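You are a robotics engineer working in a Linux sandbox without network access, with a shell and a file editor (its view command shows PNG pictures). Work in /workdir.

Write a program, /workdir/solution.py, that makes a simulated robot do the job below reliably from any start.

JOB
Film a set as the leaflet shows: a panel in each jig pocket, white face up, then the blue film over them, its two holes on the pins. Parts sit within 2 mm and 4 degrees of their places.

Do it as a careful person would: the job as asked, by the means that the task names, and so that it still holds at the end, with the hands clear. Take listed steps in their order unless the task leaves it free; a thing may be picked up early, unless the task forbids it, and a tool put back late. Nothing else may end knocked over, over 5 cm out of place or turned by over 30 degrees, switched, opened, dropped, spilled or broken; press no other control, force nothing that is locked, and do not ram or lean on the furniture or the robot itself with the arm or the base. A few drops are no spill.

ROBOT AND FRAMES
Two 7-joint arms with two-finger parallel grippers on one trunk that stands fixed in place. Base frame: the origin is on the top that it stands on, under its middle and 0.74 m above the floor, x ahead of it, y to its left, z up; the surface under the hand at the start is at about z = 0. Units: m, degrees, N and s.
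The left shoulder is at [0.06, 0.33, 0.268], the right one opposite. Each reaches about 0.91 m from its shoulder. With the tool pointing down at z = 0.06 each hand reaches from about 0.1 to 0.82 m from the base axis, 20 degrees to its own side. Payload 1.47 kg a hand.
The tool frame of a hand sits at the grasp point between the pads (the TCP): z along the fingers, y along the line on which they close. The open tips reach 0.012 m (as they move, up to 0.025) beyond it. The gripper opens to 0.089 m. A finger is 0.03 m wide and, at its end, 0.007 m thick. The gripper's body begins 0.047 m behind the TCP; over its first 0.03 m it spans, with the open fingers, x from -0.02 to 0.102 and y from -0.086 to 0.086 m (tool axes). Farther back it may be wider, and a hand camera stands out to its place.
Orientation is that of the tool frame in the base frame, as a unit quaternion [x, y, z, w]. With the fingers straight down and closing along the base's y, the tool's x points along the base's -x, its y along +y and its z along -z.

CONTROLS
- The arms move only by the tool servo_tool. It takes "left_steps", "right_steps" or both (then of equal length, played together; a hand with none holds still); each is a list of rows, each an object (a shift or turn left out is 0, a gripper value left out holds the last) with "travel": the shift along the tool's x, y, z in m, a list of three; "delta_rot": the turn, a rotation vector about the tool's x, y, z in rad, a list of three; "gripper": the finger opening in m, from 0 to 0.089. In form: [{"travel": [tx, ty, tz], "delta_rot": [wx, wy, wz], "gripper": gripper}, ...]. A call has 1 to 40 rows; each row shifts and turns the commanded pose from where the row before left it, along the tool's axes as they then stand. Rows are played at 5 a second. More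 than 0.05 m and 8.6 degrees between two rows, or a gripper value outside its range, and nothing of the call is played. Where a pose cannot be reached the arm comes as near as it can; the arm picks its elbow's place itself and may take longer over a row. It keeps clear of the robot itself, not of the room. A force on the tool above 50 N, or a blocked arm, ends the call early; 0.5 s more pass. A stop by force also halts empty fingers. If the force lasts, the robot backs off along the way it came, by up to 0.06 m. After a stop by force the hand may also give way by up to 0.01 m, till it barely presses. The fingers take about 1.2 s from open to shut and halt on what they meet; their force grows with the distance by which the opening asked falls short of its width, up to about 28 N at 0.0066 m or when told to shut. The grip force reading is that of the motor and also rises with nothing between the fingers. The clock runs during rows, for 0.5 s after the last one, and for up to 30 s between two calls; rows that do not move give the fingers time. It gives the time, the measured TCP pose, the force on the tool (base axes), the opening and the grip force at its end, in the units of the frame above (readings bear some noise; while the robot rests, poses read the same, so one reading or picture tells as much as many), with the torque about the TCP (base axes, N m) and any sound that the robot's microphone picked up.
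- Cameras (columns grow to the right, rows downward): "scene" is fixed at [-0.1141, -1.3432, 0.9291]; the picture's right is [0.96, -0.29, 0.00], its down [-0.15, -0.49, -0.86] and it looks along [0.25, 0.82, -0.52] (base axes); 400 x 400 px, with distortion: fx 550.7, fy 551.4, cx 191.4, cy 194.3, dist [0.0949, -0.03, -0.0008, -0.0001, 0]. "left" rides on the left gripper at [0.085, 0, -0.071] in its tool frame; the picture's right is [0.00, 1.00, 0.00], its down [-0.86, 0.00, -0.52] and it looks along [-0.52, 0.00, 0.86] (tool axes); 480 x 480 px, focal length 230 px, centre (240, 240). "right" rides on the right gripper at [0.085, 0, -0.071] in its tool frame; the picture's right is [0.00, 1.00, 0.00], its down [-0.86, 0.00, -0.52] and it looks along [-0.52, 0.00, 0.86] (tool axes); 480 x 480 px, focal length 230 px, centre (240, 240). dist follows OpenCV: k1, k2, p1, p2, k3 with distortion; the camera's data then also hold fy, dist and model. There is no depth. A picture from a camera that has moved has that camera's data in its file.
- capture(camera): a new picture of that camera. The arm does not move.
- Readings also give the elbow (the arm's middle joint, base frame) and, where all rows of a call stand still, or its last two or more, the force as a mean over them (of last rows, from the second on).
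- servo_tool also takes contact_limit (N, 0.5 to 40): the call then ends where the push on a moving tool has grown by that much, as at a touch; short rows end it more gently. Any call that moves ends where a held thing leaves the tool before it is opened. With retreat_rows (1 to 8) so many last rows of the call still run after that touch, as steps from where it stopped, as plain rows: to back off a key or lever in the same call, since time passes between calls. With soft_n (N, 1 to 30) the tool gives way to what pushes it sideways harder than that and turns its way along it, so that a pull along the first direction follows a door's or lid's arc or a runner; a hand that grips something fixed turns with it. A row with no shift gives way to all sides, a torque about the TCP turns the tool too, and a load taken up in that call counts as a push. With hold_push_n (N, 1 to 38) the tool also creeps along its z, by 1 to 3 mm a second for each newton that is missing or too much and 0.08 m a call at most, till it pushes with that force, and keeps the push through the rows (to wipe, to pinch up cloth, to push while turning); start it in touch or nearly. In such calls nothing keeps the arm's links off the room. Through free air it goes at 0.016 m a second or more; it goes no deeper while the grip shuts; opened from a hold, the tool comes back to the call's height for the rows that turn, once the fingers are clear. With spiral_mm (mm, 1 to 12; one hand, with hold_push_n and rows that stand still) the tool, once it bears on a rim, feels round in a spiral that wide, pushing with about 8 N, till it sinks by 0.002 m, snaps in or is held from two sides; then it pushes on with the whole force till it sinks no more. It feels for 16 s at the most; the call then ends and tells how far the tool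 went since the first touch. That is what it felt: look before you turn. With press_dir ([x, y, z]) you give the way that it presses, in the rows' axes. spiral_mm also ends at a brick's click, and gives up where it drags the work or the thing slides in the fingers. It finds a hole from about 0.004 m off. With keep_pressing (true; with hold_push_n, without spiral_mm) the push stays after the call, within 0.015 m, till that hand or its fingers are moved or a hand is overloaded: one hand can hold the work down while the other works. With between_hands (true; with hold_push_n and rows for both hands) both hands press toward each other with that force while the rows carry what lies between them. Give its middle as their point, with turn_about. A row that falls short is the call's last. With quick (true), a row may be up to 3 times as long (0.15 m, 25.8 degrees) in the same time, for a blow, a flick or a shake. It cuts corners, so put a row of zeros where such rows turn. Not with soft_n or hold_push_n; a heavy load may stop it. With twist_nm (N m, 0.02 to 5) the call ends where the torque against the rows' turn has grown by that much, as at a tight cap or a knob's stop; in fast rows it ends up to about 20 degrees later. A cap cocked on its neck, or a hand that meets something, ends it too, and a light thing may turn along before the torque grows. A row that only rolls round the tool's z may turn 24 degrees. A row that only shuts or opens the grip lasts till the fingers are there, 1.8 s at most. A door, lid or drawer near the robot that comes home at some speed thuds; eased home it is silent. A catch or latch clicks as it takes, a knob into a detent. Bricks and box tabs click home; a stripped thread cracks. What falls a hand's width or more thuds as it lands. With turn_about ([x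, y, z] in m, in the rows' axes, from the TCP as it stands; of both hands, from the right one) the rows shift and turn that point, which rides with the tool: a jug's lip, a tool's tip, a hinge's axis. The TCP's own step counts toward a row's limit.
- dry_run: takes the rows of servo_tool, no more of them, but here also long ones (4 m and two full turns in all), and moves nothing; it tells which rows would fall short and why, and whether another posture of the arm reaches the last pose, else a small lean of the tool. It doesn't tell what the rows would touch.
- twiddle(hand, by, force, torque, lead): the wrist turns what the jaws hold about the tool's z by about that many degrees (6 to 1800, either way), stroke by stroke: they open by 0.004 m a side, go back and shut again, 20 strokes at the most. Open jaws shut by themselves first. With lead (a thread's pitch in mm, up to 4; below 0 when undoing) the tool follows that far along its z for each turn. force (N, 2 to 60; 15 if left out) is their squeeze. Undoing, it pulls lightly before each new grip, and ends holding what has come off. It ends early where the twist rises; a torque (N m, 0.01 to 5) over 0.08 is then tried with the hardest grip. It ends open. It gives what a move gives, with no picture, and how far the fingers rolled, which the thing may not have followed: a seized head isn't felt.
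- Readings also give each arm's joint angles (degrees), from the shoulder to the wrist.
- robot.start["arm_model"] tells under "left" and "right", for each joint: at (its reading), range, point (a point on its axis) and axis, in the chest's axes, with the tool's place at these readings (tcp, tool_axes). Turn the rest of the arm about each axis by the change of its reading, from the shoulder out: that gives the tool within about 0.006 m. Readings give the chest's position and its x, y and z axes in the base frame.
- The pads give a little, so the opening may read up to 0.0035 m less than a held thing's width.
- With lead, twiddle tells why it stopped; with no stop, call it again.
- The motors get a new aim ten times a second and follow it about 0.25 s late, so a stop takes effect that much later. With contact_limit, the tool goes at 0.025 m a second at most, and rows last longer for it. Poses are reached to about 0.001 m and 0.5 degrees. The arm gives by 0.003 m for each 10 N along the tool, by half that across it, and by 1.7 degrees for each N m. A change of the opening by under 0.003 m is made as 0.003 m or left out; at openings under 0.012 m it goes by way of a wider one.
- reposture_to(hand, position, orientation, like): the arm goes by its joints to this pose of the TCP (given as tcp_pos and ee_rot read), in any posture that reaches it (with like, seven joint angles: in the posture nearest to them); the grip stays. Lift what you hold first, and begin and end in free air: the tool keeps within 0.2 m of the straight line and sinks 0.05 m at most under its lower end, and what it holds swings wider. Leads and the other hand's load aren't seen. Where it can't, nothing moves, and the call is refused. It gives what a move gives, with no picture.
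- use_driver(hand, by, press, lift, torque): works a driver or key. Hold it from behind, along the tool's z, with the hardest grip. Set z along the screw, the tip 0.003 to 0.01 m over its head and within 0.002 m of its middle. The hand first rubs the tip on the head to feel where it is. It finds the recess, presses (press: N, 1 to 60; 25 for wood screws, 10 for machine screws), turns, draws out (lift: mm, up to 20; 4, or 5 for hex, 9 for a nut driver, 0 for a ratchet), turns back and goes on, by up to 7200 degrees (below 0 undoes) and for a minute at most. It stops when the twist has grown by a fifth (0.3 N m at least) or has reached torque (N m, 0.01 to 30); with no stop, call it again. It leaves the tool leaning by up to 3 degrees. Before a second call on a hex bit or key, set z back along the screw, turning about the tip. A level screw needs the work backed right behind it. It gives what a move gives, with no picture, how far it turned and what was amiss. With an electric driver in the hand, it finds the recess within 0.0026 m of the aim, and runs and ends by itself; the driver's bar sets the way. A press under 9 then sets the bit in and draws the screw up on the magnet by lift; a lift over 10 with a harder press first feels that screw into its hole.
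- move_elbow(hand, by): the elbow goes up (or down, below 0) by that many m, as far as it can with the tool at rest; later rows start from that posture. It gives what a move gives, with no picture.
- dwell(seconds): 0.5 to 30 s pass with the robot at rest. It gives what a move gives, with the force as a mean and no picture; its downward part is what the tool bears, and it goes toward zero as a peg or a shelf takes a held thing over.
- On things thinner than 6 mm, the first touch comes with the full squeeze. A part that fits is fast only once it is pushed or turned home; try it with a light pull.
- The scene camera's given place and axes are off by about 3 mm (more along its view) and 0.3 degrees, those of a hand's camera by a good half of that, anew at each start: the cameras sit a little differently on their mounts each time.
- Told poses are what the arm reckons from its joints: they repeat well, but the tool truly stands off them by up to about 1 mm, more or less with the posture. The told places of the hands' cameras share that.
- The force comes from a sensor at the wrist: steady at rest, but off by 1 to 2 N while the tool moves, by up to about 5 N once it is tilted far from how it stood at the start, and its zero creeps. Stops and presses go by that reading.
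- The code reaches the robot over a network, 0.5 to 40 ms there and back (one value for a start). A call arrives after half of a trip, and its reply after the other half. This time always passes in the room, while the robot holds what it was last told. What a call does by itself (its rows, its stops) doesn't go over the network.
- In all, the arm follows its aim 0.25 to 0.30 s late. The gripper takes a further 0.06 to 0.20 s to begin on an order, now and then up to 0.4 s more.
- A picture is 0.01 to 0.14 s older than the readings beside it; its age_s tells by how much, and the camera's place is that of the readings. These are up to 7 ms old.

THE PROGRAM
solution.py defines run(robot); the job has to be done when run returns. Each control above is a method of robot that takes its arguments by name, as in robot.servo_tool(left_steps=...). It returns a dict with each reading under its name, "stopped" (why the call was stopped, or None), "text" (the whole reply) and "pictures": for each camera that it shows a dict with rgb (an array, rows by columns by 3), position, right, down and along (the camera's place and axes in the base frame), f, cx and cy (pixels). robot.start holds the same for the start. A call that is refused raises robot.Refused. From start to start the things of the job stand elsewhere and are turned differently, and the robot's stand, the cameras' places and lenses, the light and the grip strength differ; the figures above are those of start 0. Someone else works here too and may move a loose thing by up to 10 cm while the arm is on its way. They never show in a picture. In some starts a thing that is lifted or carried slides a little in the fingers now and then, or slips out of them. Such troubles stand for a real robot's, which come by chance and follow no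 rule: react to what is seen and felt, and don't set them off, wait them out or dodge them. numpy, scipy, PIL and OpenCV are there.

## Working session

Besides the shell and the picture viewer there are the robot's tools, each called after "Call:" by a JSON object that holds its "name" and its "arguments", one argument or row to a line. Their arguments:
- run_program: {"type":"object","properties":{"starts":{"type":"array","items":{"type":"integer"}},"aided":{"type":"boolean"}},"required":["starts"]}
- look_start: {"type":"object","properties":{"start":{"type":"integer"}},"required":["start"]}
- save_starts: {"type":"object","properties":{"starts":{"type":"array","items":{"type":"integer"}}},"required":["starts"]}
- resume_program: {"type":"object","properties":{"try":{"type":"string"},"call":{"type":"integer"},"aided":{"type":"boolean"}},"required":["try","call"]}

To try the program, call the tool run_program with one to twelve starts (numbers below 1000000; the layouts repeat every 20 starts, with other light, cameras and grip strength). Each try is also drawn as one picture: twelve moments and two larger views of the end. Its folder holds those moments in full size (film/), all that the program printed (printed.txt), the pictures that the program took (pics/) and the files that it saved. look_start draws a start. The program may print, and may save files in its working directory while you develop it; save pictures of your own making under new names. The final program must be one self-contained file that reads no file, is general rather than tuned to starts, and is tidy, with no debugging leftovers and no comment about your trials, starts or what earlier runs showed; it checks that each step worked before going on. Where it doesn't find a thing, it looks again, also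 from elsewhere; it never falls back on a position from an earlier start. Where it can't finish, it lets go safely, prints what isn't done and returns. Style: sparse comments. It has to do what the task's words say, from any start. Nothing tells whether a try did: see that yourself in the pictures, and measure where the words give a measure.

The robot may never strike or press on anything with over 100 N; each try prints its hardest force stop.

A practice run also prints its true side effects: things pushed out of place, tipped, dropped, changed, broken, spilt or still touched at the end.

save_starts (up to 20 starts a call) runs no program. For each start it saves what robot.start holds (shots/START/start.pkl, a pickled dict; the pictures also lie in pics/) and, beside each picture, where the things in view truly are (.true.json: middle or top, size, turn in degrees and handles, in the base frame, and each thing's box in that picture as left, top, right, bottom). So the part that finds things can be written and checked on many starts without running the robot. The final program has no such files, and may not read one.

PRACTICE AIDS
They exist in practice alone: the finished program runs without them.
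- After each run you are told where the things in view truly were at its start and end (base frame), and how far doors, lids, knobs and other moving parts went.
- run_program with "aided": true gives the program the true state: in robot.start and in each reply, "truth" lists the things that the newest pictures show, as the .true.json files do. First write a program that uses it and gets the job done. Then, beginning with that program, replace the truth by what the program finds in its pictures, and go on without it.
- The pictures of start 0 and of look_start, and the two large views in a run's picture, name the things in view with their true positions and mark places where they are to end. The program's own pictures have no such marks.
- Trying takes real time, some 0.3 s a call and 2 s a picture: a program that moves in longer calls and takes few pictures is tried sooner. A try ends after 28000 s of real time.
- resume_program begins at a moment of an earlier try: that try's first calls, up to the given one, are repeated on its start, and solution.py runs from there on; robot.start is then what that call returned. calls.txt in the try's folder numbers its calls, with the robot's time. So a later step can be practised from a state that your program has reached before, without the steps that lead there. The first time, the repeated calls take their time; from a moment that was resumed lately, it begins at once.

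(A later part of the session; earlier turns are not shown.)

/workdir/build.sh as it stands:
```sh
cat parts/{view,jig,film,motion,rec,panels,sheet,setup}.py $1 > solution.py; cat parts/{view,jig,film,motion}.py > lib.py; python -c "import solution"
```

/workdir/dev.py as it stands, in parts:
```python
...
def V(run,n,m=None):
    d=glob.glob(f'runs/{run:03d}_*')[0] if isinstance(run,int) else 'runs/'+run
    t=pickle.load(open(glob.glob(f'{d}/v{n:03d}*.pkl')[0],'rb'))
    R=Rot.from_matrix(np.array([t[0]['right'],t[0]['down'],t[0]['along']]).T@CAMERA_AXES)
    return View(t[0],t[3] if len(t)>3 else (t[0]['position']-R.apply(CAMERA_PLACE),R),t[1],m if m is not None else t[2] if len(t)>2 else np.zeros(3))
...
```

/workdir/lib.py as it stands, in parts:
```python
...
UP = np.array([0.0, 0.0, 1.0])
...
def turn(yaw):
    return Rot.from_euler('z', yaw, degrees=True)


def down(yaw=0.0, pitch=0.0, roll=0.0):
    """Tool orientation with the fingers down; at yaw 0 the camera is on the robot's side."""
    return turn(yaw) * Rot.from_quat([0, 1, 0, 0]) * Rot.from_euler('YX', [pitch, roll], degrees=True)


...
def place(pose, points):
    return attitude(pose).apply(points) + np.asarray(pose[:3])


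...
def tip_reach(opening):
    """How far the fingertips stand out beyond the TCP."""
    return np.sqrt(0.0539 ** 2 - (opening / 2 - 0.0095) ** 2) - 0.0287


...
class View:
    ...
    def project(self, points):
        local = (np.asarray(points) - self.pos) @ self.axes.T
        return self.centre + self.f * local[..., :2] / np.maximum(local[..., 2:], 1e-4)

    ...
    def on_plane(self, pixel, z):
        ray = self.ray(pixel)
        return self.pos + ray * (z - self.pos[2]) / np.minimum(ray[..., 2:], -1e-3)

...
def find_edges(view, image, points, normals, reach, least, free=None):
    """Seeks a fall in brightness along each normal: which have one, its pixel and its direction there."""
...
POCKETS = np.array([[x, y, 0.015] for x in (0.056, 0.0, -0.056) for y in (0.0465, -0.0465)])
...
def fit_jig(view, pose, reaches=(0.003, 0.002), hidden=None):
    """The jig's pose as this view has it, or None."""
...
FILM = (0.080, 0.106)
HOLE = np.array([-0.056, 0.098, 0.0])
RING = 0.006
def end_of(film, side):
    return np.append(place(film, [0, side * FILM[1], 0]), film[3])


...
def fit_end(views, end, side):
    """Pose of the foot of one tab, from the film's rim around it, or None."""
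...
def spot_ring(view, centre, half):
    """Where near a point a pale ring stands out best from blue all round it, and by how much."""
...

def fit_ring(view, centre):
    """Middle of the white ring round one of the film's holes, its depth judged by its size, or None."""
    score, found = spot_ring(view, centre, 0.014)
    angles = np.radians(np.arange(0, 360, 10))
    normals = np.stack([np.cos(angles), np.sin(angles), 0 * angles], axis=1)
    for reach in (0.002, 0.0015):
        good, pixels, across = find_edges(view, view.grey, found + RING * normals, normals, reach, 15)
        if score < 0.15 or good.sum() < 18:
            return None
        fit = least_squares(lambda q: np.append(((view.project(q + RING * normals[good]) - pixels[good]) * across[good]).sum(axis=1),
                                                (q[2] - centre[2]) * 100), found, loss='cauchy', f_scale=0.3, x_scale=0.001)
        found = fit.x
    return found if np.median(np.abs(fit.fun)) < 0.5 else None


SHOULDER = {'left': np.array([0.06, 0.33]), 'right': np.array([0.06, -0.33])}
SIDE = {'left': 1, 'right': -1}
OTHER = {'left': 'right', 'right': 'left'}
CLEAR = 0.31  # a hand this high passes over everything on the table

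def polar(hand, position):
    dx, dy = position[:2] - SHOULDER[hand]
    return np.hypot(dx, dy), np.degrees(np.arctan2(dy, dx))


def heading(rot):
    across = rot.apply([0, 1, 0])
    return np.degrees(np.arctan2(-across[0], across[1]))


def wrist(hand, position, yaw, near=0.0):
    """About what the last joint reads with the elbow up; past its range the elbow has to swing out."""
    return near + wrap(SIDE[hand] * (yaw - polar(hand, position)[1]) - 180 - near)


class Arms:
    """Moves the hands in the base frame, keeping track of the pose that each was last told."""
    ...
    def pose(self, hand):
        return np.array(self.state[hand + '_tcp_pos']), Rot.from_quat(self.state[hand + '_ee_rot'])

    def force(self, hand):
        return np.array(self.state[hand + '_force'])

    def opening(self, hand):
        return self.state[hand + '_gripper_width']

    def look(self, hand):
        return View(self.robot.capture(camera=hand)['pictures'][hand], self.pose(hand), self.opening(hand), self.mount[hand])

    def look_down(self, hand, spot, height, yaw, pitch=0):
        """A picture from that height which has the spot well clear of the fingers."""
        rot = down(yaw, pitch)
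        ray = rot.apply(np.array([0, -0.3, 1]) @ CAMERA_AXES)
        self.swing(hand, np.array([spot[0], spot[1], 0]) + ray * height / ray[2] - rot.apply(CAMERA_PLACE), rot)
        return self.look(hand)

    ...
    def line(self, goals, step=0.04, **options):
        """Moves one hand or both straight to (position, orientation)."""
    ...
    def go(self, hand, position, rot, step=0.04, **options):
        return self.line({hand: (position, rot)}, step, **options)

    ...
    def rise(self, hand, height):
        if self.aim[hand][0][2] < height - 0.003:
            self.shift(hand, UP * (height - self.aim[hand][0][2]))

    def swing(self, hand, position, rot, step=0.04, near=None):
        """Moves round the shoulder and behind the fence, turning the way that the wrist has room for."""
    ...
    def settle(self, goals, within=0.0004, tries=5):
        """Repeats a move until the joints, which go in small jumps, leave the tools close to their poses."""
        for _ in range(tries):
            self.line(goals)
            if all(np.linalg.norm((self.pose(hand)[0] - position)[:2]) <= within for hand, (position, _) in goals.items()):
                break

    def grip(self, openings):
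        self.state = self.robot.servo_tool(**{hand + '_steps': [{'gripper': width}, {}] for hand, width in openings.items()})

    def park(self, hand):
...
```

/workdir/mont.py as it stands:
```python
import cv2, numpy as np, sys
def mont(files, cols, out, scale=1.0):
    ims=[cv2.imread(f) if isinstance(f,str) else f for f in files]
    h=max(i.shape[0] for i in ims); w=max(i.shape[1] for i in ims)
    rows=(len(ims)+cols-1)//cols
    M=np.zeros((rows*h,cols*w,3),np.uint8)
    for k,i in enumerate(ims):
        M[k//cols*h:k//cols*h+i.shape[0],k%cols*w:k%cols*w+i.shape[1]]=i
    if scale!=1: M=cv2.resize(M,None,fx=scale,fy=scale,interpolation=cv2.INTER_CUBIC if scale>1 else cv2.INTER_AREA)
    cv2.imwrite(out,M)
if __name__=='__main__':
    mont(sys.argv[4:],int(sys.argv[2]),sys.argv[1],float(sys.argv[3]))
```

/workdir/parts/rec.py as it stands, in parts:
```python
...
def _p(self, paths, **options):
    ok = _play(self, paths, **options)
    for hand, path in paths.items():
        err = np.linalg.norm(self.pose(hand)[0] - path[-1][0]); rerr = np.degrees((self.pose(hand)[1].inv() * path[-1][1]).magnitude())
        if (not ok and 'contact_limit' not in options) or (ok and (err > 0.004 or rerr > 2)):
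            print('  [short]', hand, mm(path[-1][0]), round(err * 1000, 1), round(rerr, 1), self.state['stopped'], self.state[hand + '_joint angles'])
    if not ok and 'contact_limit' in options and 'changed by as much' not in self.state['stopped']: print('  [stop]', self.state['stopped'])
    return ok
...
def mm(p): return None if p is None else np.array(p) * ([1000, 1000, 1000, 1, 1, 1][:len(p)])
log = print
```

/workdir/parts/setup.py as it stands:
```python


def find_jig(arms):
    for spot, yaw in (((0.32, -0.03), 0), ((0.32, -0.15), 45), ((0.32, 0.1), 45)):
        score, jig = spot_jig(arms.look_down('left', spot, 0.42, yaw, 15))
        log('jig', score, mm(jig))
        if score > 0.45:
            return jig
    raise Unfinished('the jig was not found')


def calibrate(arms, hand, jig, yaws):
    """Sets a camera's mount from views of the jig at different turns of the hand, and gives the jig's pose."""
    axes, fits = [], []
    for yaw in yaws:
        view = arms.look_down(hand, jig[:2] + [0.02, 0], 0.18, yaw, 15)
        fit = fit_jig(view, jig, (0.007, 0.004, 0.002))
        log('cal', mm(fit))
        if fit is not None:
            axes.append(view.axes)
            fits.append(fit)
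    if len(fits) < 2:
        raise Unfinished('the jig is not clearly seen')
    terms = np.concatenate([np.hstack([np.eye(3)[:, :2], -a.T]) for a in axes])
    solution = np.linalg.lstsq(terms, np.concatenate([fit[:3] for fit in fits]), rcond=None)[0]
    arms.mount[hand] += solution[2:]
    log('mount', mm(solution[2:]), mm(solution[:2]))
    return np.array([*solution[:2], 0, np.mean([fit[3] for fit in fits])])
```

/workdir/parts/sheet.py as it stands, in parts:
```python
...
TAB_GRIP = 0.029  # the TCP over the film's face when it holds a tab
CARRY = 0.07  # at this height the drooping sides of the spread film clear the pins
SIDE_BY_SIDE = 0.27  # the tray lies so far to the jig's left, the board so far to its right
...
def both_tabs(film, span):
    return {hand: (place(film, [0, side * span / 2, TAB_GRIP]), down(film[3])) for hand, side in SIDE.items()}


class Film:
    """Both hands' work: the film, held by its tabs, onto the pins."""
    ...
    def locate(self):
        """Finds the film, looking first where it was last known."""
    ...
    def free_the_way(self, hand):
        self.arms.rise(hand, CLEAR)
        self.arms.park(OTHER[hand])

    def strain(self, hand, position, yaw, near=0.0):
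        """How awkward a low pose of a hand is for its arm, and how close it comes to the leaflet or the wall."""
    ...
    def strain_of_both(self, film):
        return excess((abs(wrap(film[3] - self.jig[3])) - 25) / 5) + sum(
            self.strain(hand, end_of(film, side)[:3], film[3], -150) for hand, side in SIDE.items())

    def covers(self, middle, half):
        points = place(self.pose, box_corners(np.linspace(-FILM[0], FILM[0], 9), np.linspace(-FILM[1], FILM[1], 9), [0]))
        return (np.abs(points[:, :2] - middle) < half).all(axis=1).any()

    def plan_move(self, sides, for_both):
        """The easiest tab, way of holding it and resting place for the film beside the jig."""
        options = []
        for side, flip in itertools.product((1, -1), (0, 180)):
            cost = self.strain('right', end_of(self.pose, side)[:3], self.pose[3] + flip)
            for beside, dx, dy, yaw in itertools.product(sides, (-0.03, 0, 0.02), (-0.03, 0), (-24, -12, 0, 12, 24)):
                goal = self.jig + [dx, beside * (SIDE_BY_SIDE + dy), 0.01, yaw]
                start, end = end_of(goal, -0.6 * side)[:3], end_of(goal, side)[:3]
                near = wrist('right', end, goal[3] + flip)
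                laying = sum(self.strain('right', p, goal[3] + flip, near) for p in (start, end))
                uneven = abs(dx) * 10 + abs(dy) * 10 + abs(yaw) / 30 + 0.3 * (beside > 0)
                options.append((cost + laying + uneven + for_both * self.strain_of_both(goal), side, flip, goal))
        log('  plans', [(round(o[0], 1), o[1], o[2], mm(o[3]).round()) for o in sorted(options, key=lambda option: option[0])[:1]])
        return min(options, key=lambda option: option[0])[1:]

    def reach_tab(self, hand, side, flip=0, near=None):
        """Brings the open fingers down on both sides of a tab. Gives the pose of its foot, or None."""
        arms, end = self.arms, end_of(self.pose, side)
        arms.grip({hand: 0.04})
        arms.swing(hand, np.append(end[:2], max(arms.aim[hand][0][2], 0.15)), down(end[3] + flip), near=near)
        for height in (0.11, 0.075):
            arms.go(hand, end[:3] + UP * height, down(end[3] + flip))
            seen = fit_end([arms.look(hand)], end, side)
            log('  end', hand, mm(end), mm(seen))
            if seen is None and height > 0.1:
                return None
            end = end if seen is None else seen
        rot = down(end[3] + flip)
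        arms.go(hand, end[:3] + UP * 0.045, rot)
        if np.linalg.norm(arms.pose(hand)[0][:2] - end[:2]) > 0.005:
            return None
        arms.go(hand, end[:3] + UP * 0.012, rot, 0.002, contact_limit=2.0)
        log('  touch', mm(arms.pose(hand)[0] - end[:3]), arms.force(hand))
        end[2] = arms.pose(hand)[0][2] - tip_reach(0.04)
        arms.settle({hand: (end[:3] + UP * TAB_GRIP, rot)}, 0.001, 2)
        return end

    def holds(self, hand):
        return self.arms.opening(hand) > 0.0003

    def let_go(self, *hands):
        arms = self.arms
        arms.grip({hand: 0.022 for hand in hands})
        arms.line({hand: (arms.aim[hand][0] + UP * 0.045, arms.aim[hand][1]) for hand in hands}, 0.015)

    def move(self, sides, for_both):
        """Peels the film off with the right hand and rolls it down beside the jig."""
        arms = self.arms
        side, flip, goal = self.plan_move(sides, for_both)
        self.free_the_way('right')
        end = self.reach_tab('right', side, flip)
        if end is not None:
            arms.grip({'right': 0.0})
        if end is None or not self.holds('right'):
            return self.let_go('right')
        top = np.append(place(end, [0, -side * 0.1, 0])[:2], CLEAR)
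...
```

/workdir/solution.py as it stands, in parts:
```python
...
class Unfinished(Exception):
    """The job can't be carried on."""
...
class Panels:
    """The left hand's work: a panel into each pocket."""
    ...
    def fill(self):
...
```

View /workdir/v/a.png

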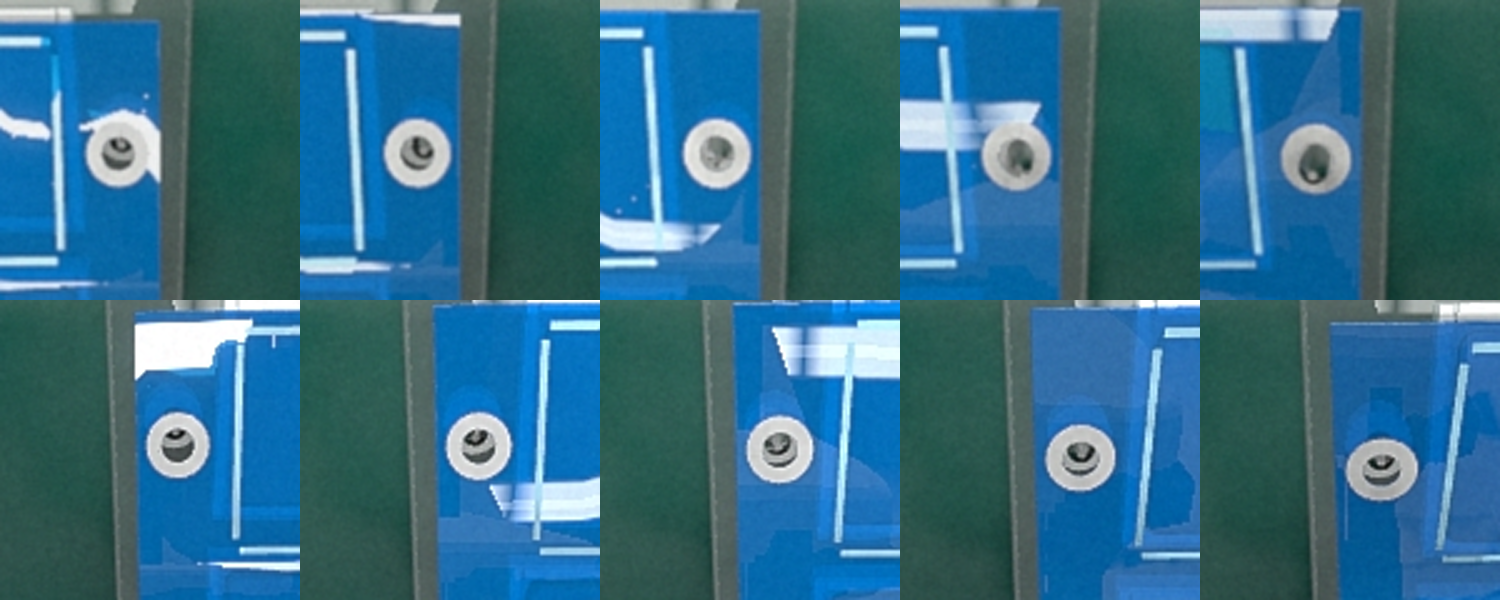

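View /workdir/v/b.png

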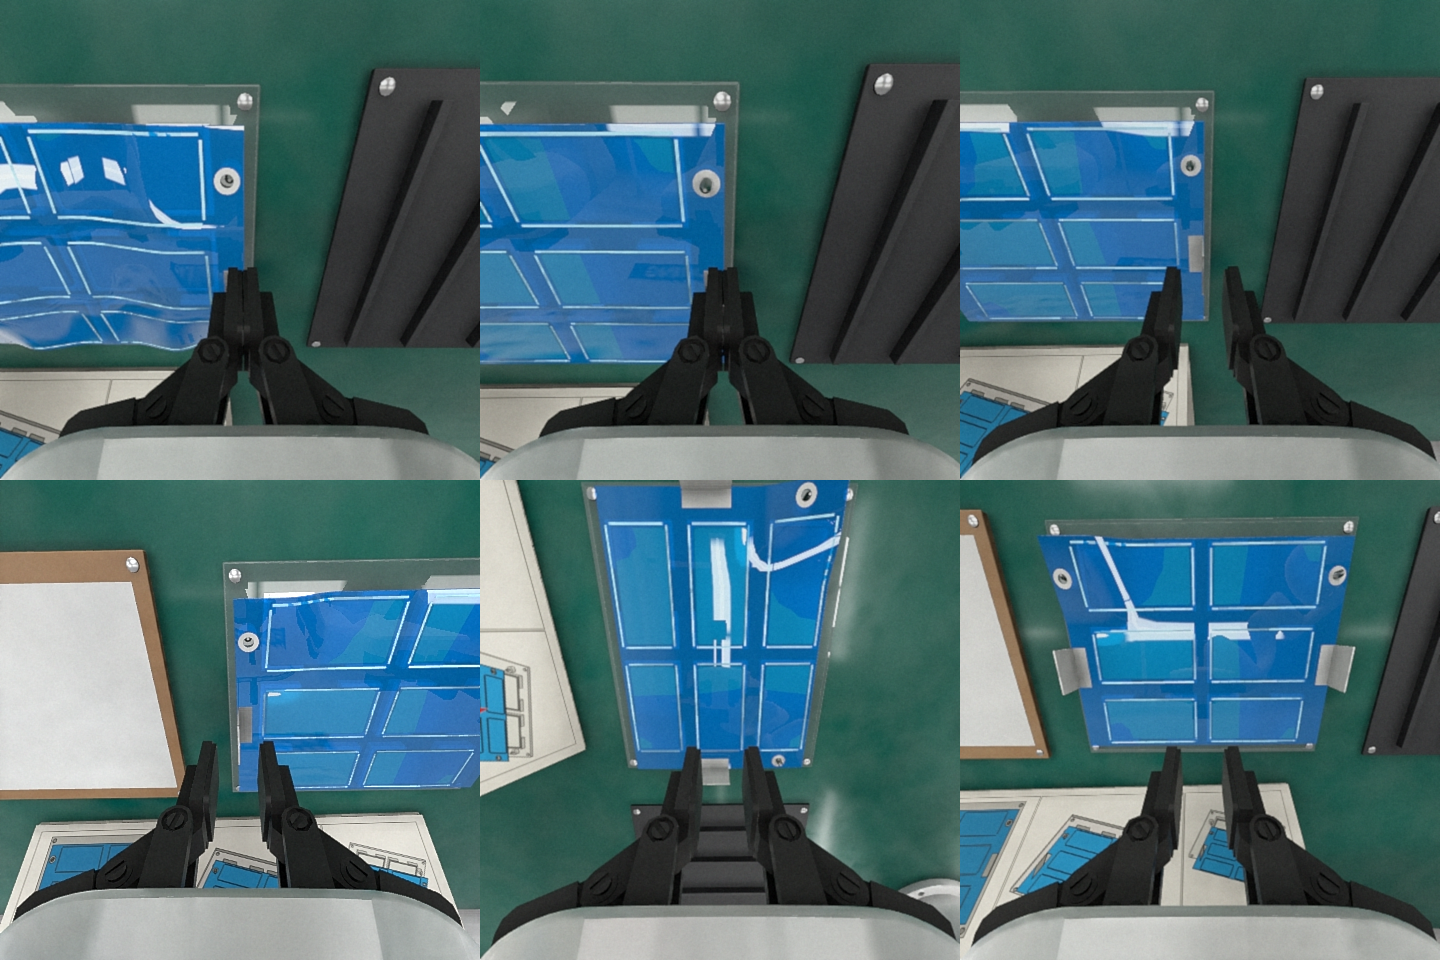

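```bash
cd /workdir; ls runs/015_start6/v00*; python - <<'E'
from dev import *
mount,jig,pins=pickle.load(open('runs/015_start6/state.pkl','rb'))
def crop(v,pin,zs=(0.015,0.0233),S=8,ring=None):
    c=v.project(pin*[1,1,0]+UP*0.019); x0,y0=int(c[0])-25,int(c[1])-25
    im=cv2.resize(np.ascontiguousarray(v.rgb[y0:y0+50,x0:x0+50,::-1]),None,fx=S,fy=S,interpolation=cv2.INTER_CUBIC)
    a=np.radians(np.arange(0,360,15)); C=np.stack([np.cos(a),np.sin(a),0*a],1)
    for z,r,col in ((0.015,0.006,(0,0,255)),(0.0211,0.00225,(0,255,255)),(0.0233,0,(0,255,0))):
        for p in v.project(pin*[1,1,0]+UP*z+C*r):
            q=((p-[x0,y0]+0.5)*S).astype(int); cv2.circle(im,tuple(map(int,q)),1,col,-1)
    return im
ims=[crop(V(15,6),pins['left']),crop(V(15,3),pins['right'])]
ims+=[crop(V(17,n),pins['left']) for n in (12,16)]+[crop(V(17,n),pins['right']) for n in (13,17)]
mont(ims,3,'v/a.png')
E
```

```text
runs/015_start6/v000_left_find_jig.pkl
runs/015_start6/v001_right_calibrate.pkl
runs/015_start6/v002_right_calibrate.pkl
runs/015_start6/v003_right_run.pkl
runs/015_start6/v004_left_calibrate.pkl
runs/015_start6/v005_left_calibrate.pkl
runs/015_start6/v006_left_run.pkl
runs/015_start6/v007_left_survey.pkl
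runs/015_start6/v008_left_survey.pkl
runs/015_start6/v009_left_take.pkl
```

View /workdir/v/a.png

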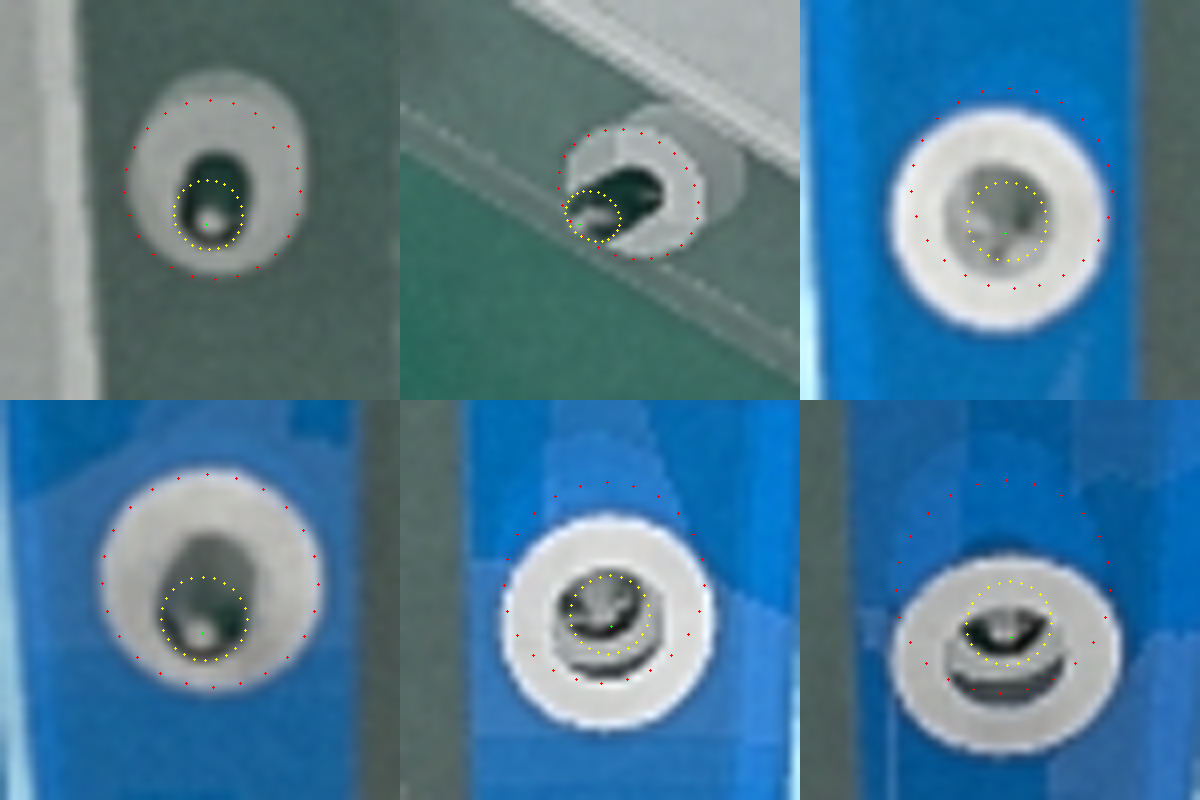

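```bash
cd /workdir; cat > job_f6.py <<'E'


def run(robot):
    arms = Arms(robot)
    arms.mount, jig, pins = pickle.load(open('/workdir/runs/015_start6/state.pkl', 'rb'))
    pins['right'] += [-0.0005, -0.00067, 0]
    def rings(tag):
        out, txt = {}, []
        for h, s in SIDE.items():
            v = arms.look(h)
            foot = v.tcp - UP * TAB_GRIP
            want = foot + turn(heading(v.rot)).apply([HOLE[0], -s * 0.008, 0])
            r = fit_ring(v, want + [0.002, 0, -0.004])
            out[h] = None if r is None else v.on_plane(v.project(r), foot[2]) - pins[h]
            txt += [None if r is None else mm(r - pins[h]).round(1), None if r is None else mm(out[h][:2]).round(1), '|']
        log(tag, *txt, arms.force('left'))
        return out
    def at(goals, z, d=(0, 0, 0), tries=3):
        arms.settle({h: (np.append(p[:2], z + TAB_GRIP) + np.array(d) / 1000, r) for h, (p, r) in goals.items()}, 0.0004, tries)
    goals = both_tabs(jig + [0, 0, 0.055, 0], 0.2105)
    arms.settle(goals)
    off = rings('start')
    goals = {h: (arms.pose(h)[0] - [off[h][0], (off['left'][1] + off['right'][1]) / 2, 0], goals[h][1]) for h in SIDE}
    for d in ((0, 0, 0), (1.5, 0, 0), (-1.5, 0, 0), (0, 1.5, 0)):
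        log('offset', d)
        at(goals, 0.055, d)
        for z in (0.03, 0.025, 0.019):
            at(goals, z, d); rings(z)
        if any(d):
            at(goals, 0.019, -0.5 * np.array(d)); rings('back')
        at(goals, 0.03, d, 1); log('lift', arms.force('left'), arms.force('right'))
        at(goals, 0.055, d, 1)
    at(goals, 0.12, (0, 0, 0), 1)
    arms.line({h: (arms.aim[h][0] + [0, 0.15, 0], arms.aim[h][1]) for h in SIDE}, 0.02)
    arms.look('right')
E
bash build.sh job_f6.py; sed -i "s/    print('  \[view\]', name.*/    if VIEWS: print('  [view]', name, 't=%.0f' % self.state['clock'])/" parts/rec.py; echo "VIEWS = False" >> parts/rec.py;  bash build.sh job_f6.py
```

```text
(no output)
```

Call:
{"name": "resume_program", "arguments": {
  "try": "015_start6",
  "call": 185
}}

```text
start 6: the program ran to its end; ended at 321 s after 88 calls; force stops 0; side effects: fs film is still touched; picture: runs/018_start6/film.png
truly, at the start (base frame, m): framed light panel middle [0.411, 0.292, 0.014], turned -91.0 degrees; framed light panel middle [0.417, 0.199, 0.014], turned -90.0 degrees; framed light panel middle [0.347, 0.299, 0.014], turned -87.0 degrees; framed light panel middle [0.357, 0.198, 0.014], turned -92.0 degrees; framed light panel middle [0.274, 0.298, 0.014], turned -91.0 degrees; framed light panel middle [0.282, 0.197, 0.014], turned -90.0 degrees; blue tabbed film middle [0.522, -0.535, 0.013], turned -73.0 degrees; filming leaflet middle [0.584, -0.137, 0.133], turned -89.0 degrees
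truly, at the end (base frame, m): framed light panel middle [0.294, -0.066, 0.014], turned -90.0 degrees; framed light panel middle [0.407, 0.027, 0.014], turned -90.0 degrees; framed light panel middle [0.35, -0.066, 0.014], turned -90.0 degrees; framed light panel middle [0.406, -0.066, 0.014], turned -90.0 degrees; framed light panel middle [0.294, 0.027, 0.014], turned -90.0 degrees; framed light panel middle [0.35, 0.027, 0.014], turned -90.0 degrees; blue tabbed film middle [0.349, 0.13, 0.116], turned -90.0 degrees; filming leaflet middle [0.584, -0.137, 0.133], turned -89.0 degrees
start [ 3.8 -0.5 44.1] [0.  0.2] | [ 6.2 -0.6 38.3] [ 1.  -1.3] | [ 2.6 -1.3 -0.1]
offset (0, 0, 0)
0.03 [-1.3  0.3 29.4] [-1.6  0.4] | [-0.7  0.  26.2] [-1.8 -0.2] | [ 1.6 -2.4 -0.2]
0.025 [-1.6  0.5 25.5] [-1.6  0.5] | [-0.4  0.2 22.3] [-1.2  0. ] | [ 1.7 -1.9 -0.2]
0.019 [-1.3  0.6 21.1] [-0.9  0.5] | [-0.5  0.5 18.4] [-0.8  0.4] | [ 2.  -1.8  0.1]
lift [ 1.9 -1.3 -0.1] [-2.7  1.7  0.4]
offset (1.5, 0, 0)
0.03 [ 0.4  1.  30.5] [0.6 1. ] | [ 0.5  0.8 27.6] [-0.2  0.7] | [ 1.  -2.6  0.3]
0.025 [ 0.5  0.8 27.2] [0.9 0.7] | [ 1.2  0.6 24.8] [1.1 0.6] | [ 1.2 -3.  -0.2]
0.019 [ 1.1  0.3 23.9] [ 2.7 -0. ] | [ 2.   0.3 20.8] [2.7 0.4] | [ 0.6 -2.7  0.1]
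back [-1.8  0.8 20.8] [-1.2  0.7] | [-1.2  0.5 17.8] [-1.4  0.4] | [ 0.8 -2.5 -0.1]
lift [ 0.  -2.6 -0.5] [-4.3  2.5 -0.7]
offset (-1.5, 0, 0)
0.03 [-2.2  0.5 28.2] [-2.8  0.6] | [-1.7  0.2 25.3] [-3.1 -0. ] | [ 0.8 -2.8 -0.2]
0.025 [-2.9  0.7 27. ] [-2.2  0.5] | [-1.6  0.5 23.3] [-2.1  0.4] | [ 2.1 -2.4  0. ]
0.019 [-1.6  0.5 24.2] [-0.1  0.2] | [-0.7  0.6 21.3] [-0.1  0.8] | [ 1.8 -1.8 -0.3]
back [-0.8  0.4 20.5] [-0.2  0.3] | [-0.1  0.3 18.3] [-0.3  0.2] | [ 1.3 -1.3  0.1]
lift [ 0.9 -2.   0. ] [-1.2  1.7  0.3]
offset (0, 1.5, 0)
0.03 [-1.1  2.4 30. ] [-1.4  2.5] | [-0.3  1.9 27.3] [-1.3  1.8] | [ 1.9 -2.4 -0.1]
0.025 [-1.1  1.5 26.8] [-0.5  1.4] | [ 0.2  1.5 24.3] [-0.   1.4] | [ 1.9 -2.  -0.1]
0.019 [-0.7  1.8 24.3] [0.9 1.5] | [ 1.3  1.9 21. ] [1.8 2. ] | [ 1.8 -2.9 -0.3]
back [-1.2 -0.3 21.2] [-0.6 -0.4] | [ 0.1 -0.6 18.3] [-0.1 -0.7] | [ 1.7 -2.5 -0.1]
lift [ 0.5 -4.5 -0.5] [-3.1  1.3 -0.7]
```

```bash
cd /workdir; cat > t5.py <<'E'
from dev import *
mount,jig,pins=pickle.load(open('runs/015_start6/state.pkl','rb'))
pins['right'] += [-0.0005, -0.00067, 0]
def fit2(view, centre):
    score, found = spot_ring(view, centre, 0.014)
    angles = np.radians(np.arange(0, 360, 10))
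    normals = np.stack([np.cos(angles), np.sin(angles), 0 * angles], axis=1)
    q=np.append(found,1.0)
    def rim(q): return q[:3] + RING * normals*[q[3],1,1]
    for reach in (0.002, 0.0015):
        good, pixels, across = find_edges(view, view.grey, rim(q), normals, reach, 15)
        fit = least_squares(lambda q: np.append(((view.project(rim(q)[good]) - pixels[good]) * across[good]).sum(axis=1),(q[2] - centre[2]) * 10), q, loss='cauchy', f_scale=0.3, x_scale=[0.001]*3+[0.1])
        q = fit.x
    return q, good.sum(), np.median(np.abs(fit.fun))
tags=['start']+[f'{d} {z}' for d in ('0','+x','-x','+y') for z in ((30,25,19) if d=='0' else (30,25,19,'back'))]
ims=[]
for run,tags in ((18,tags),(17,['start',55,45,40,35,30,25,20,16])):
  for i,t in enumerate(tags):
    o=[]
    for k,h in enumerate(('left','right')):
        v=V(run,2*i+k); foot=v.tcp-UP*0.029
        q,n,m=fit2(v,foot+[-0.054,(-0.008,0.008)[k],-0.004])
        o+=[mm(q[:3]-pins[h]).round(1),round(q[3],3),n,round(m,2),'|']
        if run==18 and i>0 and ('19' in t or 'back' in t):
            c=v.project(q[:3]).astype(int); ims.append(cv2.resize(np.ascontiguousarray(v.rgb[c[1]-20:c[1]+20,c[0]-20:c[0]+20,::-1]),None,fx=5,fy=5,interpolation=cv2.INTER_CUBIC))
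    print(t,*o)
mont(ims[::2]+ims[1::2],7,'v/a.png')
E
python t5.py
```

```text
start [ 3.7 -0.5 44.4] 0.995 36 0.1 | [ 6.3 -0.6 37.7] 1.008 36 0.12 |
0 30 [-0.5  0.2 27.1] 1.047 36 0.08 | [-0.1  0.1 24.1] 1.039 36 0.06 |
0 25 [-1.   0.4 23.5] 1.043 36 0.06 | [-0.   0.3 21. ] 1.029 36 0.05 |
0 19 [-1.3  0.6 21. ] 1.003 36 0.06 | [-0.2  0.5 17.5] 1.02 36 0.04 |
+x 30 [ 0.8  0.9 29.3] 1.027 36 0.08 | [ 1.1  0.9 25.5] 1.038 36 0.05 |
+x 25 [ 0.5  0.8 27. ] 1.003 36 0.11 | [ 1.3  0.7 24.5] 1.007 36 0.03 |
+x 19 [ 0.5  0.5 25.8] 0.958 36 0.02 | [ 1.1  0.2 23.7] 0.942 36 0.05 |
+x back [-1.6  0.7 20.2] 1.012 36 0.07 | [-1.1  0.5 17.6] 1.006 36 0.05 |
-x 30 [-1.4  0.3 25.7] 1.05 36 0.08 | [-1.1  0.3 23.1] 1.042 36 0.06 |
-x 25 [-2.6  0.6 26.1] 1.018 36 0.04 | [-1.3  0.5 22.3] 1.021 33 0.08 |
-x 19 [-2.1  0.6 25.8] 0.965 36 0.03 | [-1.3  0.5 23.2] 0.962 36 0.03 |
-x back [-0.5  0.4 19.6] 1.021 36 0.05 | [ 0.   0.3 18. ] 1.007 36 0.03 |
+y 30 [-0.3  2.2 27.4] 1.053 36 0.08 | [ 0.2  2.  25.6] 1.036 36 0.05 |
+y 25 [-1.1  1.5 26.8] 1.0 35 0.08 | [ 0.4  1.5 23.6] 1.015 36 0.05 |
+y 19 [-1.3  1.9 26.1] 0.961 36 0.03 | [ 0.3  1.7 24. ] 0.944 36 0.05 |
+y back [-1.2 -0.3 21.1] 1.002 36 0.07 | [ 0.3 -0.6 17.8] 1.011 36 0.05 |
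start [ 4.7 -0.5 44. ] 1.0 36 0.14 | [ 6.2  0.8 37.7] 1.008 36 0.08 |
55 [ 3.6 -0.5 43.2] 1.002 36 0.13 | [ 5.6  0.7 37.5] 1.007 36 0.08 |
45 [ 3.1 -0.8 33.5] 1.014 36 0.12 | [ 5.4  0.4 28.8] 1.015 36 0.07 |
40 [ 1.9 -0.2 31. ] 1.036 36 0.1 | [ 3.4  0.3 28.1] 1.027 36 0.08 |
35 [-1.1 -0.1 31.4] 1.154 32 0.27 | [ 1.7  0.6 27. ] 1.045 36 0.06 |
30 [-0.5 -0.7 27.5] 1.043 36 0.07 | [ 1.1  0.8 25.5] 1.038 36 0.05 |
25 [-0.6 -0.3 23.8] 1.043 36 0.07 | [ 0.6  0.5 23.1] 1.018 36 0.06 |
20 [-1.5 -0.1 21.2] 1.012 34 0.08 | [ 0.7 -0.1 23.3] 0.968 36 0.04 |
16 [-0.8  0.2 18.3] 1.014 36 0.02 | [ 1.5  0.4 23.9] 0.89 36 0.09 |
```

View /workdir/v/a.png

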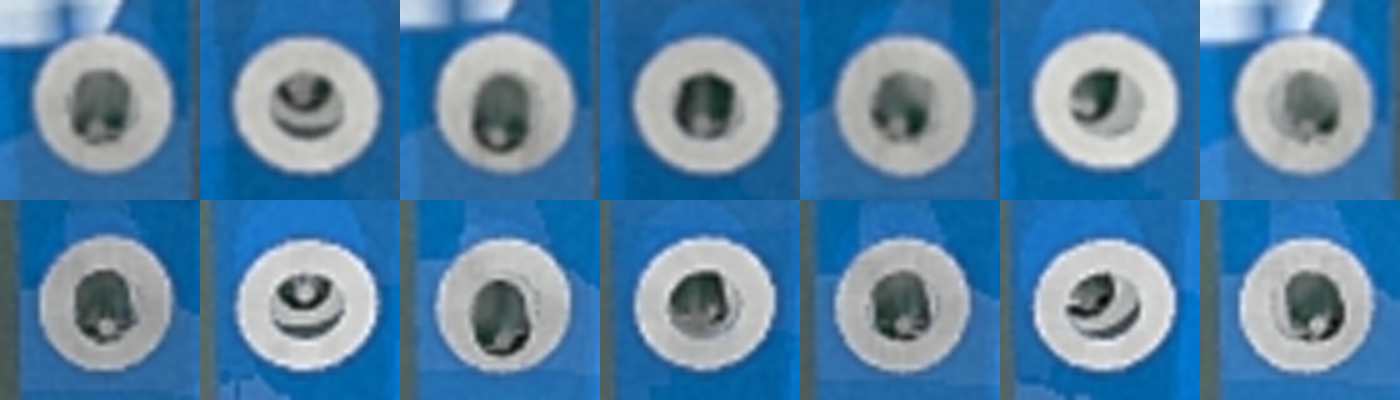

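```bash
cd /workdir; python - <<'E'
s=open('parts/film.py').read()
s=s[:s.index('def fit_ring')]+'''def fit_ring(view, centre):
    """Middle of the white ring round a hole, its depth judged by its width, and how squashed it looks; or None."""
    score, found = spot_ring(view, centre, 0.014)
    angles = np.radians(np.arange(0, 360, 10))
    normals = np.stack([np.cos(angles), np.sin(angles), 0 * angles], axis=1)
    ring = np.append(found, 0.0)

    def rim(q):
        return q[:3] + RING * normals * [1 - q[3], 1, 1]

    for reach in (0.002, 0.0015):
        good, pixels, across = find_edges(view, view.grey, rim(ring), normals, reach, 15)
        if score < 0.15 or good.sum() < 24:
            return None
        fit = least_squares(lambda q: np.append(((view.project(rim(q)) - pixels) * across).sum(axis=1)[good], (q[2] - centre[2]) * 20),
                            ring, loss='cauchy', f_scale=0.3, x_scale=[0.001, 0.001, 0.001, 0.1])
        ring = fit.x
    return ring if np.median(np.abs(fit.fun)) < 0.22 else None
'''
open('parts/film.py','w').write(s)

s=open('parts/sheet.py').read()
s=s[:s.index('    def reach_tab')]+'''    def reach_tab(self, hand, side, flip=0, near=None):
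        """Brings the open fingers down on both sides of a tab. Gives the pose of its foot, or None."""
        arms, end, views, seen = self.arms, end_of(self.pose, side), [], None
        arms.grip({hand: 0.04})
        arms.swing(hand, np.append(end[:2], max(arms.aim[hand][0][2], 0.15)), down(end[3] + flip), near=near)
        for height, pitch in ((0.11, 0), (0.075, 0), (0.11, -12), (0.11, 12)):
            if seen is None or not pitch:
                arms.go(hand, end[:3] + UP * height, down(end[3] + flip, pitch))
                views.append(arms.look(hand))
                seen = fit_end(views, end, side)
                log('  end', hand, mm(end), mm(seen))
                end = end if seen is None else seen
        rot = down(end[3] + flip)
        if seen is not None:
            arms.go(hand, end[:3] + UP * 0.06, rot)
        if seen is None or np.linalg.norm(arms.pose(hand)[0][:2] - end[:2]) > 0.005:
            return None
        arms.go(hand, end[:3] + UP * 0.012, rot, 0.002, contact_limit=2.0)
        log('  touch', mm(arms.pose(hand)[0] - end[:3]), arms.force(hand))
        end[2] = arms.pose(hand)[0][2] - tip_reach(0.04)
        arms.settle({hand: (end[:3] + UP * TAB_GRIP, rot)}, 0.001, 2)
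        return end

    def holds(self, hand):
        return self.arms.opening(hand) > 0.0003

    def let_go(self, *hands):
        arms = self.arms
        arms.grip({hand: 0.022 for hand in hands})
        arms.line({hand: (arms.aim[hand][0] + UP * 0.045, arms.aim[hand][1]) for hand in hands}, 0.015)

    def move(self, sides, for_both):
        """Takes the film by one tab with the right hand and lays it beside the jig."""
        side, flip, goal = self.plan_move(sides, for_both)
        self.free_the_way('right')
        if self.reach_tab('right', side, flip) is not None:
            self.arms.grip({'right': 0.0})
            if self.holds('right'):
                self.hang('right', turn(self.pose[3]).apply([0, -side * 0.1, 0]))
                self.roll_down('right', side, flip, goal)
        self.let_go('right')

    def hang(self, hand, inward):
        """Peels the film off from its held end and draws it back behind the fence."""
        arms = self.arms
        position, rot = arms.aim[hand]
        top = np.append((position + inward)[:2], CLEAR)
        radius = polar(hand, top)[0]
        top[:2] += (top[:2] - SHOULDER[hand]) * (np.clip(radius, 0.23, 0.64) / radius - 1)
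        arms.go(hand, top, rot, 0.012)
        if top[0] > arms.fence:
            arms.go(hand, np.array([arms.fence, *top[1:]]), rot, 0.02)

    def roll_down(self, hand, side, flip, goal):
        """Lays the hanging film from its free end on, drawing it straight."""
        arms, yaw = self.arms, goal[3] + flip
        start, end = end_of(goal, -0.6 * side)[:3], end_of(goal, side)[:3]
        if self.holds(hand):
            arms.swing(hand, np.append(start[:2], CLEAR), down(yaw), 0.02, wrist(hand, end, yaw))
        if self.holds(hand):
            arms.go(hand, start + UP * (TAB_GRIP + 0.215), down(yaw), 0.015)
            arms.go(hand, end + UP * (TAB_GRIP + 0.005), down(yaw), 0.012)
            self.pose = goal
        log('  laid', arms.opening(hand), arms.force(hand), mm(arms.pose(hand)[0] - end))

    def lift(self):
        """Peels the film off with a tab in each hand and brings it, a little slack, over the jig."""
        arms, ends = self.arms, {}
        for hand in SIDE:
            arms.park(hand)
        for hand, side in SIDE.items():
            ends[hand] = self.reach_tab(hand, side, near=-150)
            if ends[hand] is None:
                return self.let_go(*ends)
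        arms.grip({hand: 0.0 for hand in SIDE})
        if not all(self.holds(hand) for hand in SIDE):
            return self.let_go(*SIDE)
        middle = (ends['left'] + ends['right']) / 2
        for pose, slack, step in ((middle + [0, 0, 0.05, 0], 0.024, 0.005), ([*middle[:2], CARRY, middle[3]], 0.005, 0.005),
                                  (self.jig + [0, 0, CARRY, 0], 0.005, 0.015)):
            arms.line(both_tabs(pose, SPAN - slack), step)
            log('  lift', [(arms.opening(hand), arms.force(hand)) for hand in SIDE])
            if not self.keeps_hold():
                return False
        return True

    def keeps_hold(self):
        """True if both tabs are still held; else sets the film down with the hand that has it."""
        held = [hand for hand in SIDE if self.holds(hand)]
        if len(held) == 2:
            return True
        self.let_go(*[hand for hand in SIDE if hand not in held])
        for hand in held:
            side = SIDE[hand]
            self.arms.park(OTHER[hand])
            self.hang(hand, np.array([0, -side * 0.1, 0]))
            self.roll_down(hand, side, 0, self.resting_place(hand, side, 0, (1, -1), True)[1])
            self.let_go(hand)
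        return False

    def see_ring(self, hand, droop):
        """A hand's view of the ring beside its tab, and that ring."""
        view = self.arms.look(hand)
        guess = view.tcp + turn(heading(view.rot)).apply(HOLE * [1, SIDE[hand], 1] - [0, SIDE[hand] * FILM[1], TAB_GRIP + droop])
        return view, fit_ring(view, guess)

    def lay(self, pins):
        """Brings each hole over its pin, feels them on, lowers the film and lets go."""
        arms = self.arms
        across = turn(self.jig[3]).apply([0, 1, 0])
        shifts = {hand: np.zeros(3) for hand in SIDE}

        def hold_at(height):
            goals = both_tabs(self.jig + [0, 0, height, 0], SPAN)
            arms.settle({hand: (position + shifts[hand], rot) for hand, (position, rot) in goals.items()}, 0.0004, 3)
            return {hand: (arms.pose(hand)[0] - goals[hand][0]) * [1, 1, 0] for hand in SIDE}

        def pull():
            return (arms.force('right') - arms.force('left')) @ across / 2

        idle = pull()
        for _ in range(3):
            reached, worst = hold_at(0.055), 0
            for hand in SIDE:
                view, ring = self.see_ring(hand, 0.012)
                if ring is not None:
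                    # A drooping ring swings back along the camera's line of sight as the film flattens.
                    level = view.on_plane(view.project(ring[:3]), view.tcp[2] - TAB_GRIP)
                    off = np.array([level[0], ring[1], 0]) - pins[hand] * [1, 1, 0]
                    shifts[hand], worst = reached[hand] - off + [0.0005, 0, 0], max(worst, np.abs(off).max())
                    log('  ring', hand, mm(ring[:3] - pins[hand]), mm(off), pull() - idle)
            if worst < 0.0015:
                break
        for _ in range(5):
            hold_at(0.055)
            log('  pull', pull() - idle)
            if pull() - idle > 1.0:
                break
            for hand, side in SIDE.items():
                shifts[hand] += across * side * 0.0004
        for attempt in range(10):
            if not self.keeps_hold():
                return
            reached, threaded = hold_at(0.0185), 0
            for hand in SIDE:
                view, ring = self.see_ring(hand, -0.002)
                log('  pin', hand, None if ring is None else (mm(ring[:3] - pins[hand]), round(ring[3], 3)), pull() - idle)
                if ring is None:
                    shifts[hand] += turn(90 * attempt + 45).apply([0.0015, 0, 0])
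                elif ring[2] + 0.1 * ring[3] > PIN_TIP:
                    off = (view.on_plane(view.project(ring[:3]), PIN_TIP) - pins[hand]) * [1, 1, 0]
                    shifts[hand] = reached[hand] - off * (1 + 0.0004 / np.linalg.norm(off))
                else:
                    threaded += 1
            if threaded == 2:
                break
        hold_at(POCKETS[0, 2])
        self.let_go(*SIDE)
        self.pose = self.jig + [0, 0, POCKETS[0, 2], 0]

    def on_pins(self, pins):
        """True if both rings lie down round their pins, seen at a slant."""
        self.arms.park('right')
        self.arms.rise('left', 0.1)
        doubtful = [place(self.jig, HOLE * [1, side, 1] + [0, 0, 0.0155]) for side in (1, -1)]
        for offset, yaw in (((-0.01, 0), 0), ((-0.04, 0), 20), ((-0.03, 0.02), 45)):
            view = self.arms.look_down('left', self.jig[:2] + offset, 0.17, yaw, 10)
            rings = [fit_ring(view, pin) for pin in doubtful]
            log('  check', [None if r is None else mm(view.on_plane(view.project(r[:3]), p[2]) - p) for r, p in zip(rings, doubtful)])
            doubtful = [pin for pin, ring in zip(doubtful, rings)
                        if ring is None or np.linalg.norm(view.on_plane(view.project(ring[:3]), pin[2]) - pin) > 0.0022]
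            if not doubtful:
                return True
        return False

    def clear_off(self):
        """Moves the film aside if it lies on the jig."""
        for _ in range(4):
            self.locate()
            if not self.covers(self.jig[:2], (0.1, 0.125)):
                return
            self.move((-1,), False)
        raise Unfinished('the film could not be taken off the jig, and no panel is in')

    def apply(self, pins):
        for _ in range(10):
            self.locate()
            log('  strain', self.strain_of_both(self.pose))
            if self.strain_of_both(self.pose) > 6:
                self.move((1, -1), True)
            elif self.lift():
                self.lay(pins)
                if self.on_pins(pins):
                    return
        raise Unfinished('the film is not on the pins')
'''
a=s.index('    def plan_move'); b=s.index('    def reach_tab')
s=s[:a]+'''    def resting_place(self, hand, side, flip, sides, for_both):
        """The best pose beside the jig for laying the film down with that hold on it, and its cost."""
        options = []
        for beside, dx, dy, yaw in itertools.product(sides, (-0.03, 0, 0.02), (-0.03, 0), (-24, -12, 0, 12, 24)):
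            goal = self.jig + [dx, beside * (SIDE_BY_SIDE + dy), 0.01, yaw]
            start, end = end_of(goal, -0.6 * side)[:3], end_of(goal, side)[:3]
            near = wrist(hand, end, goal[3] + flip)
            laying = sum(self.strain(hand, position, goal[3] + flip, near) for position in (start, end))
            uneven = abs(dx) * 10 + abs(dy) * 10 + abs(yaw) / 30 + 0.3 * (beside > 0)
            options.append((laying + uneven + for_both * self.strain_of_both(goal), goal))
        return min(options, key=lambda option: option[0])

    def plan_move(self, sides, for_both):
        """The easiest tab, way of holding it and resting place."""
        options = []
        for side, flip in itertools.product((1, -1), (0, 180)):
            cost, goal = self.resting_place('right', side, flip, sides, for_both)
            options.append((cost + self.strain('right', end_of(self.pose, side)[:3], self.pose[3] + flip), side, flip, goal))
        log('  plans', [(round(float(o[0]), 1), o[1], o[2], mm(o[3]).round().tolist()) for o in sorted(options, key=lambda option: option[0])[:1]])
        return min(options, key=lambda option: option[0])[1:]

'''+s[b:]
s=s.replace("CARRY = 0.07","SPAN = 0.2105  # from TCP to TCP with the film taut\nPIN_TIP = 0.0236\nCARRY = 0.07")
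open('parts/sheet.py','w').write(s)

s=open('parts/setup.py').read()
s+='''

def find_pin(arms, hand, jig):
    """Where a hand's camera has its pin from the pose in which that hand will hold the film."""
    position, rot = both_tabs(jig + [0, 0, 0.04, 0], SPAN)[hand]
    arms.swing(hand, position + UP * 0.04, rot, near=-150)
    arms.settle({hand: (position, rot)}, 0.001, 2)
    seen = fit_jig(arms.look(hand), jig)
    log('pin', mm(seen))
    return place(jig if seen is None else seen, HOLE * [1, SIDE[hand], 1])


def do_job(arms):
    for hand in SIDE:
        arms.rise(hand, CLEAR + 0.02)
    for hand in SIDE:
        arms.park(hand)
    jig = find_jig(arms)
    arms.fence = jig[0] + 0.03
    film = Film(arms, jig)
    film.clear_off()
    pins = {}
    for hand in ('right', 'left'):
        arms.park(OTHER[hand])
        film.jig = jig = calibrate(arms, hand, jig, (SIDE[hand] * 90, 0))
        pins[hand] = find_pin(arms, hand, jig)
    pickle.dump((arms.mount, jig, pins), open('state.pkl', 'wb'))
    Panels(arms, jig).fill()
    film.apply(pins)


def run(robot):
    arms = Arms(robot)
    try:
        do_job(arms)
        print('Done: six panels are seated and the film lies on both pins.')
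    except Unfinished as reason:
        print('Not done:', reason)
    for hand in SIDE:
        arms.park(hand)
'''
open('parts/setup.py','w').write(s)
s=open('parts/rec.py').read()
s=s.replace("log = print","_log = open('log.txt', 'w')\ndef log(*a): print(*a, file=_log, flush=True)").replace("if VIEWS: print(","log(").replace("print('  [short]'","both('  [short]'").replace("print('  [stop]'","both('  [stop]'")
s+="def both(*a): print(*a); log(*a)\n"
open('parts/rec.py','w').write(s)
E
cat > build.sh <<'E'
cat parts/{view,jig,film,motion,rec,panels,sheet,setup}.py $1 > solution.py; cat parts/{view,jig,film,motion}.py > lib.py; python -c "import solution"
E
bash build.sh
```

```text
(no output)
```

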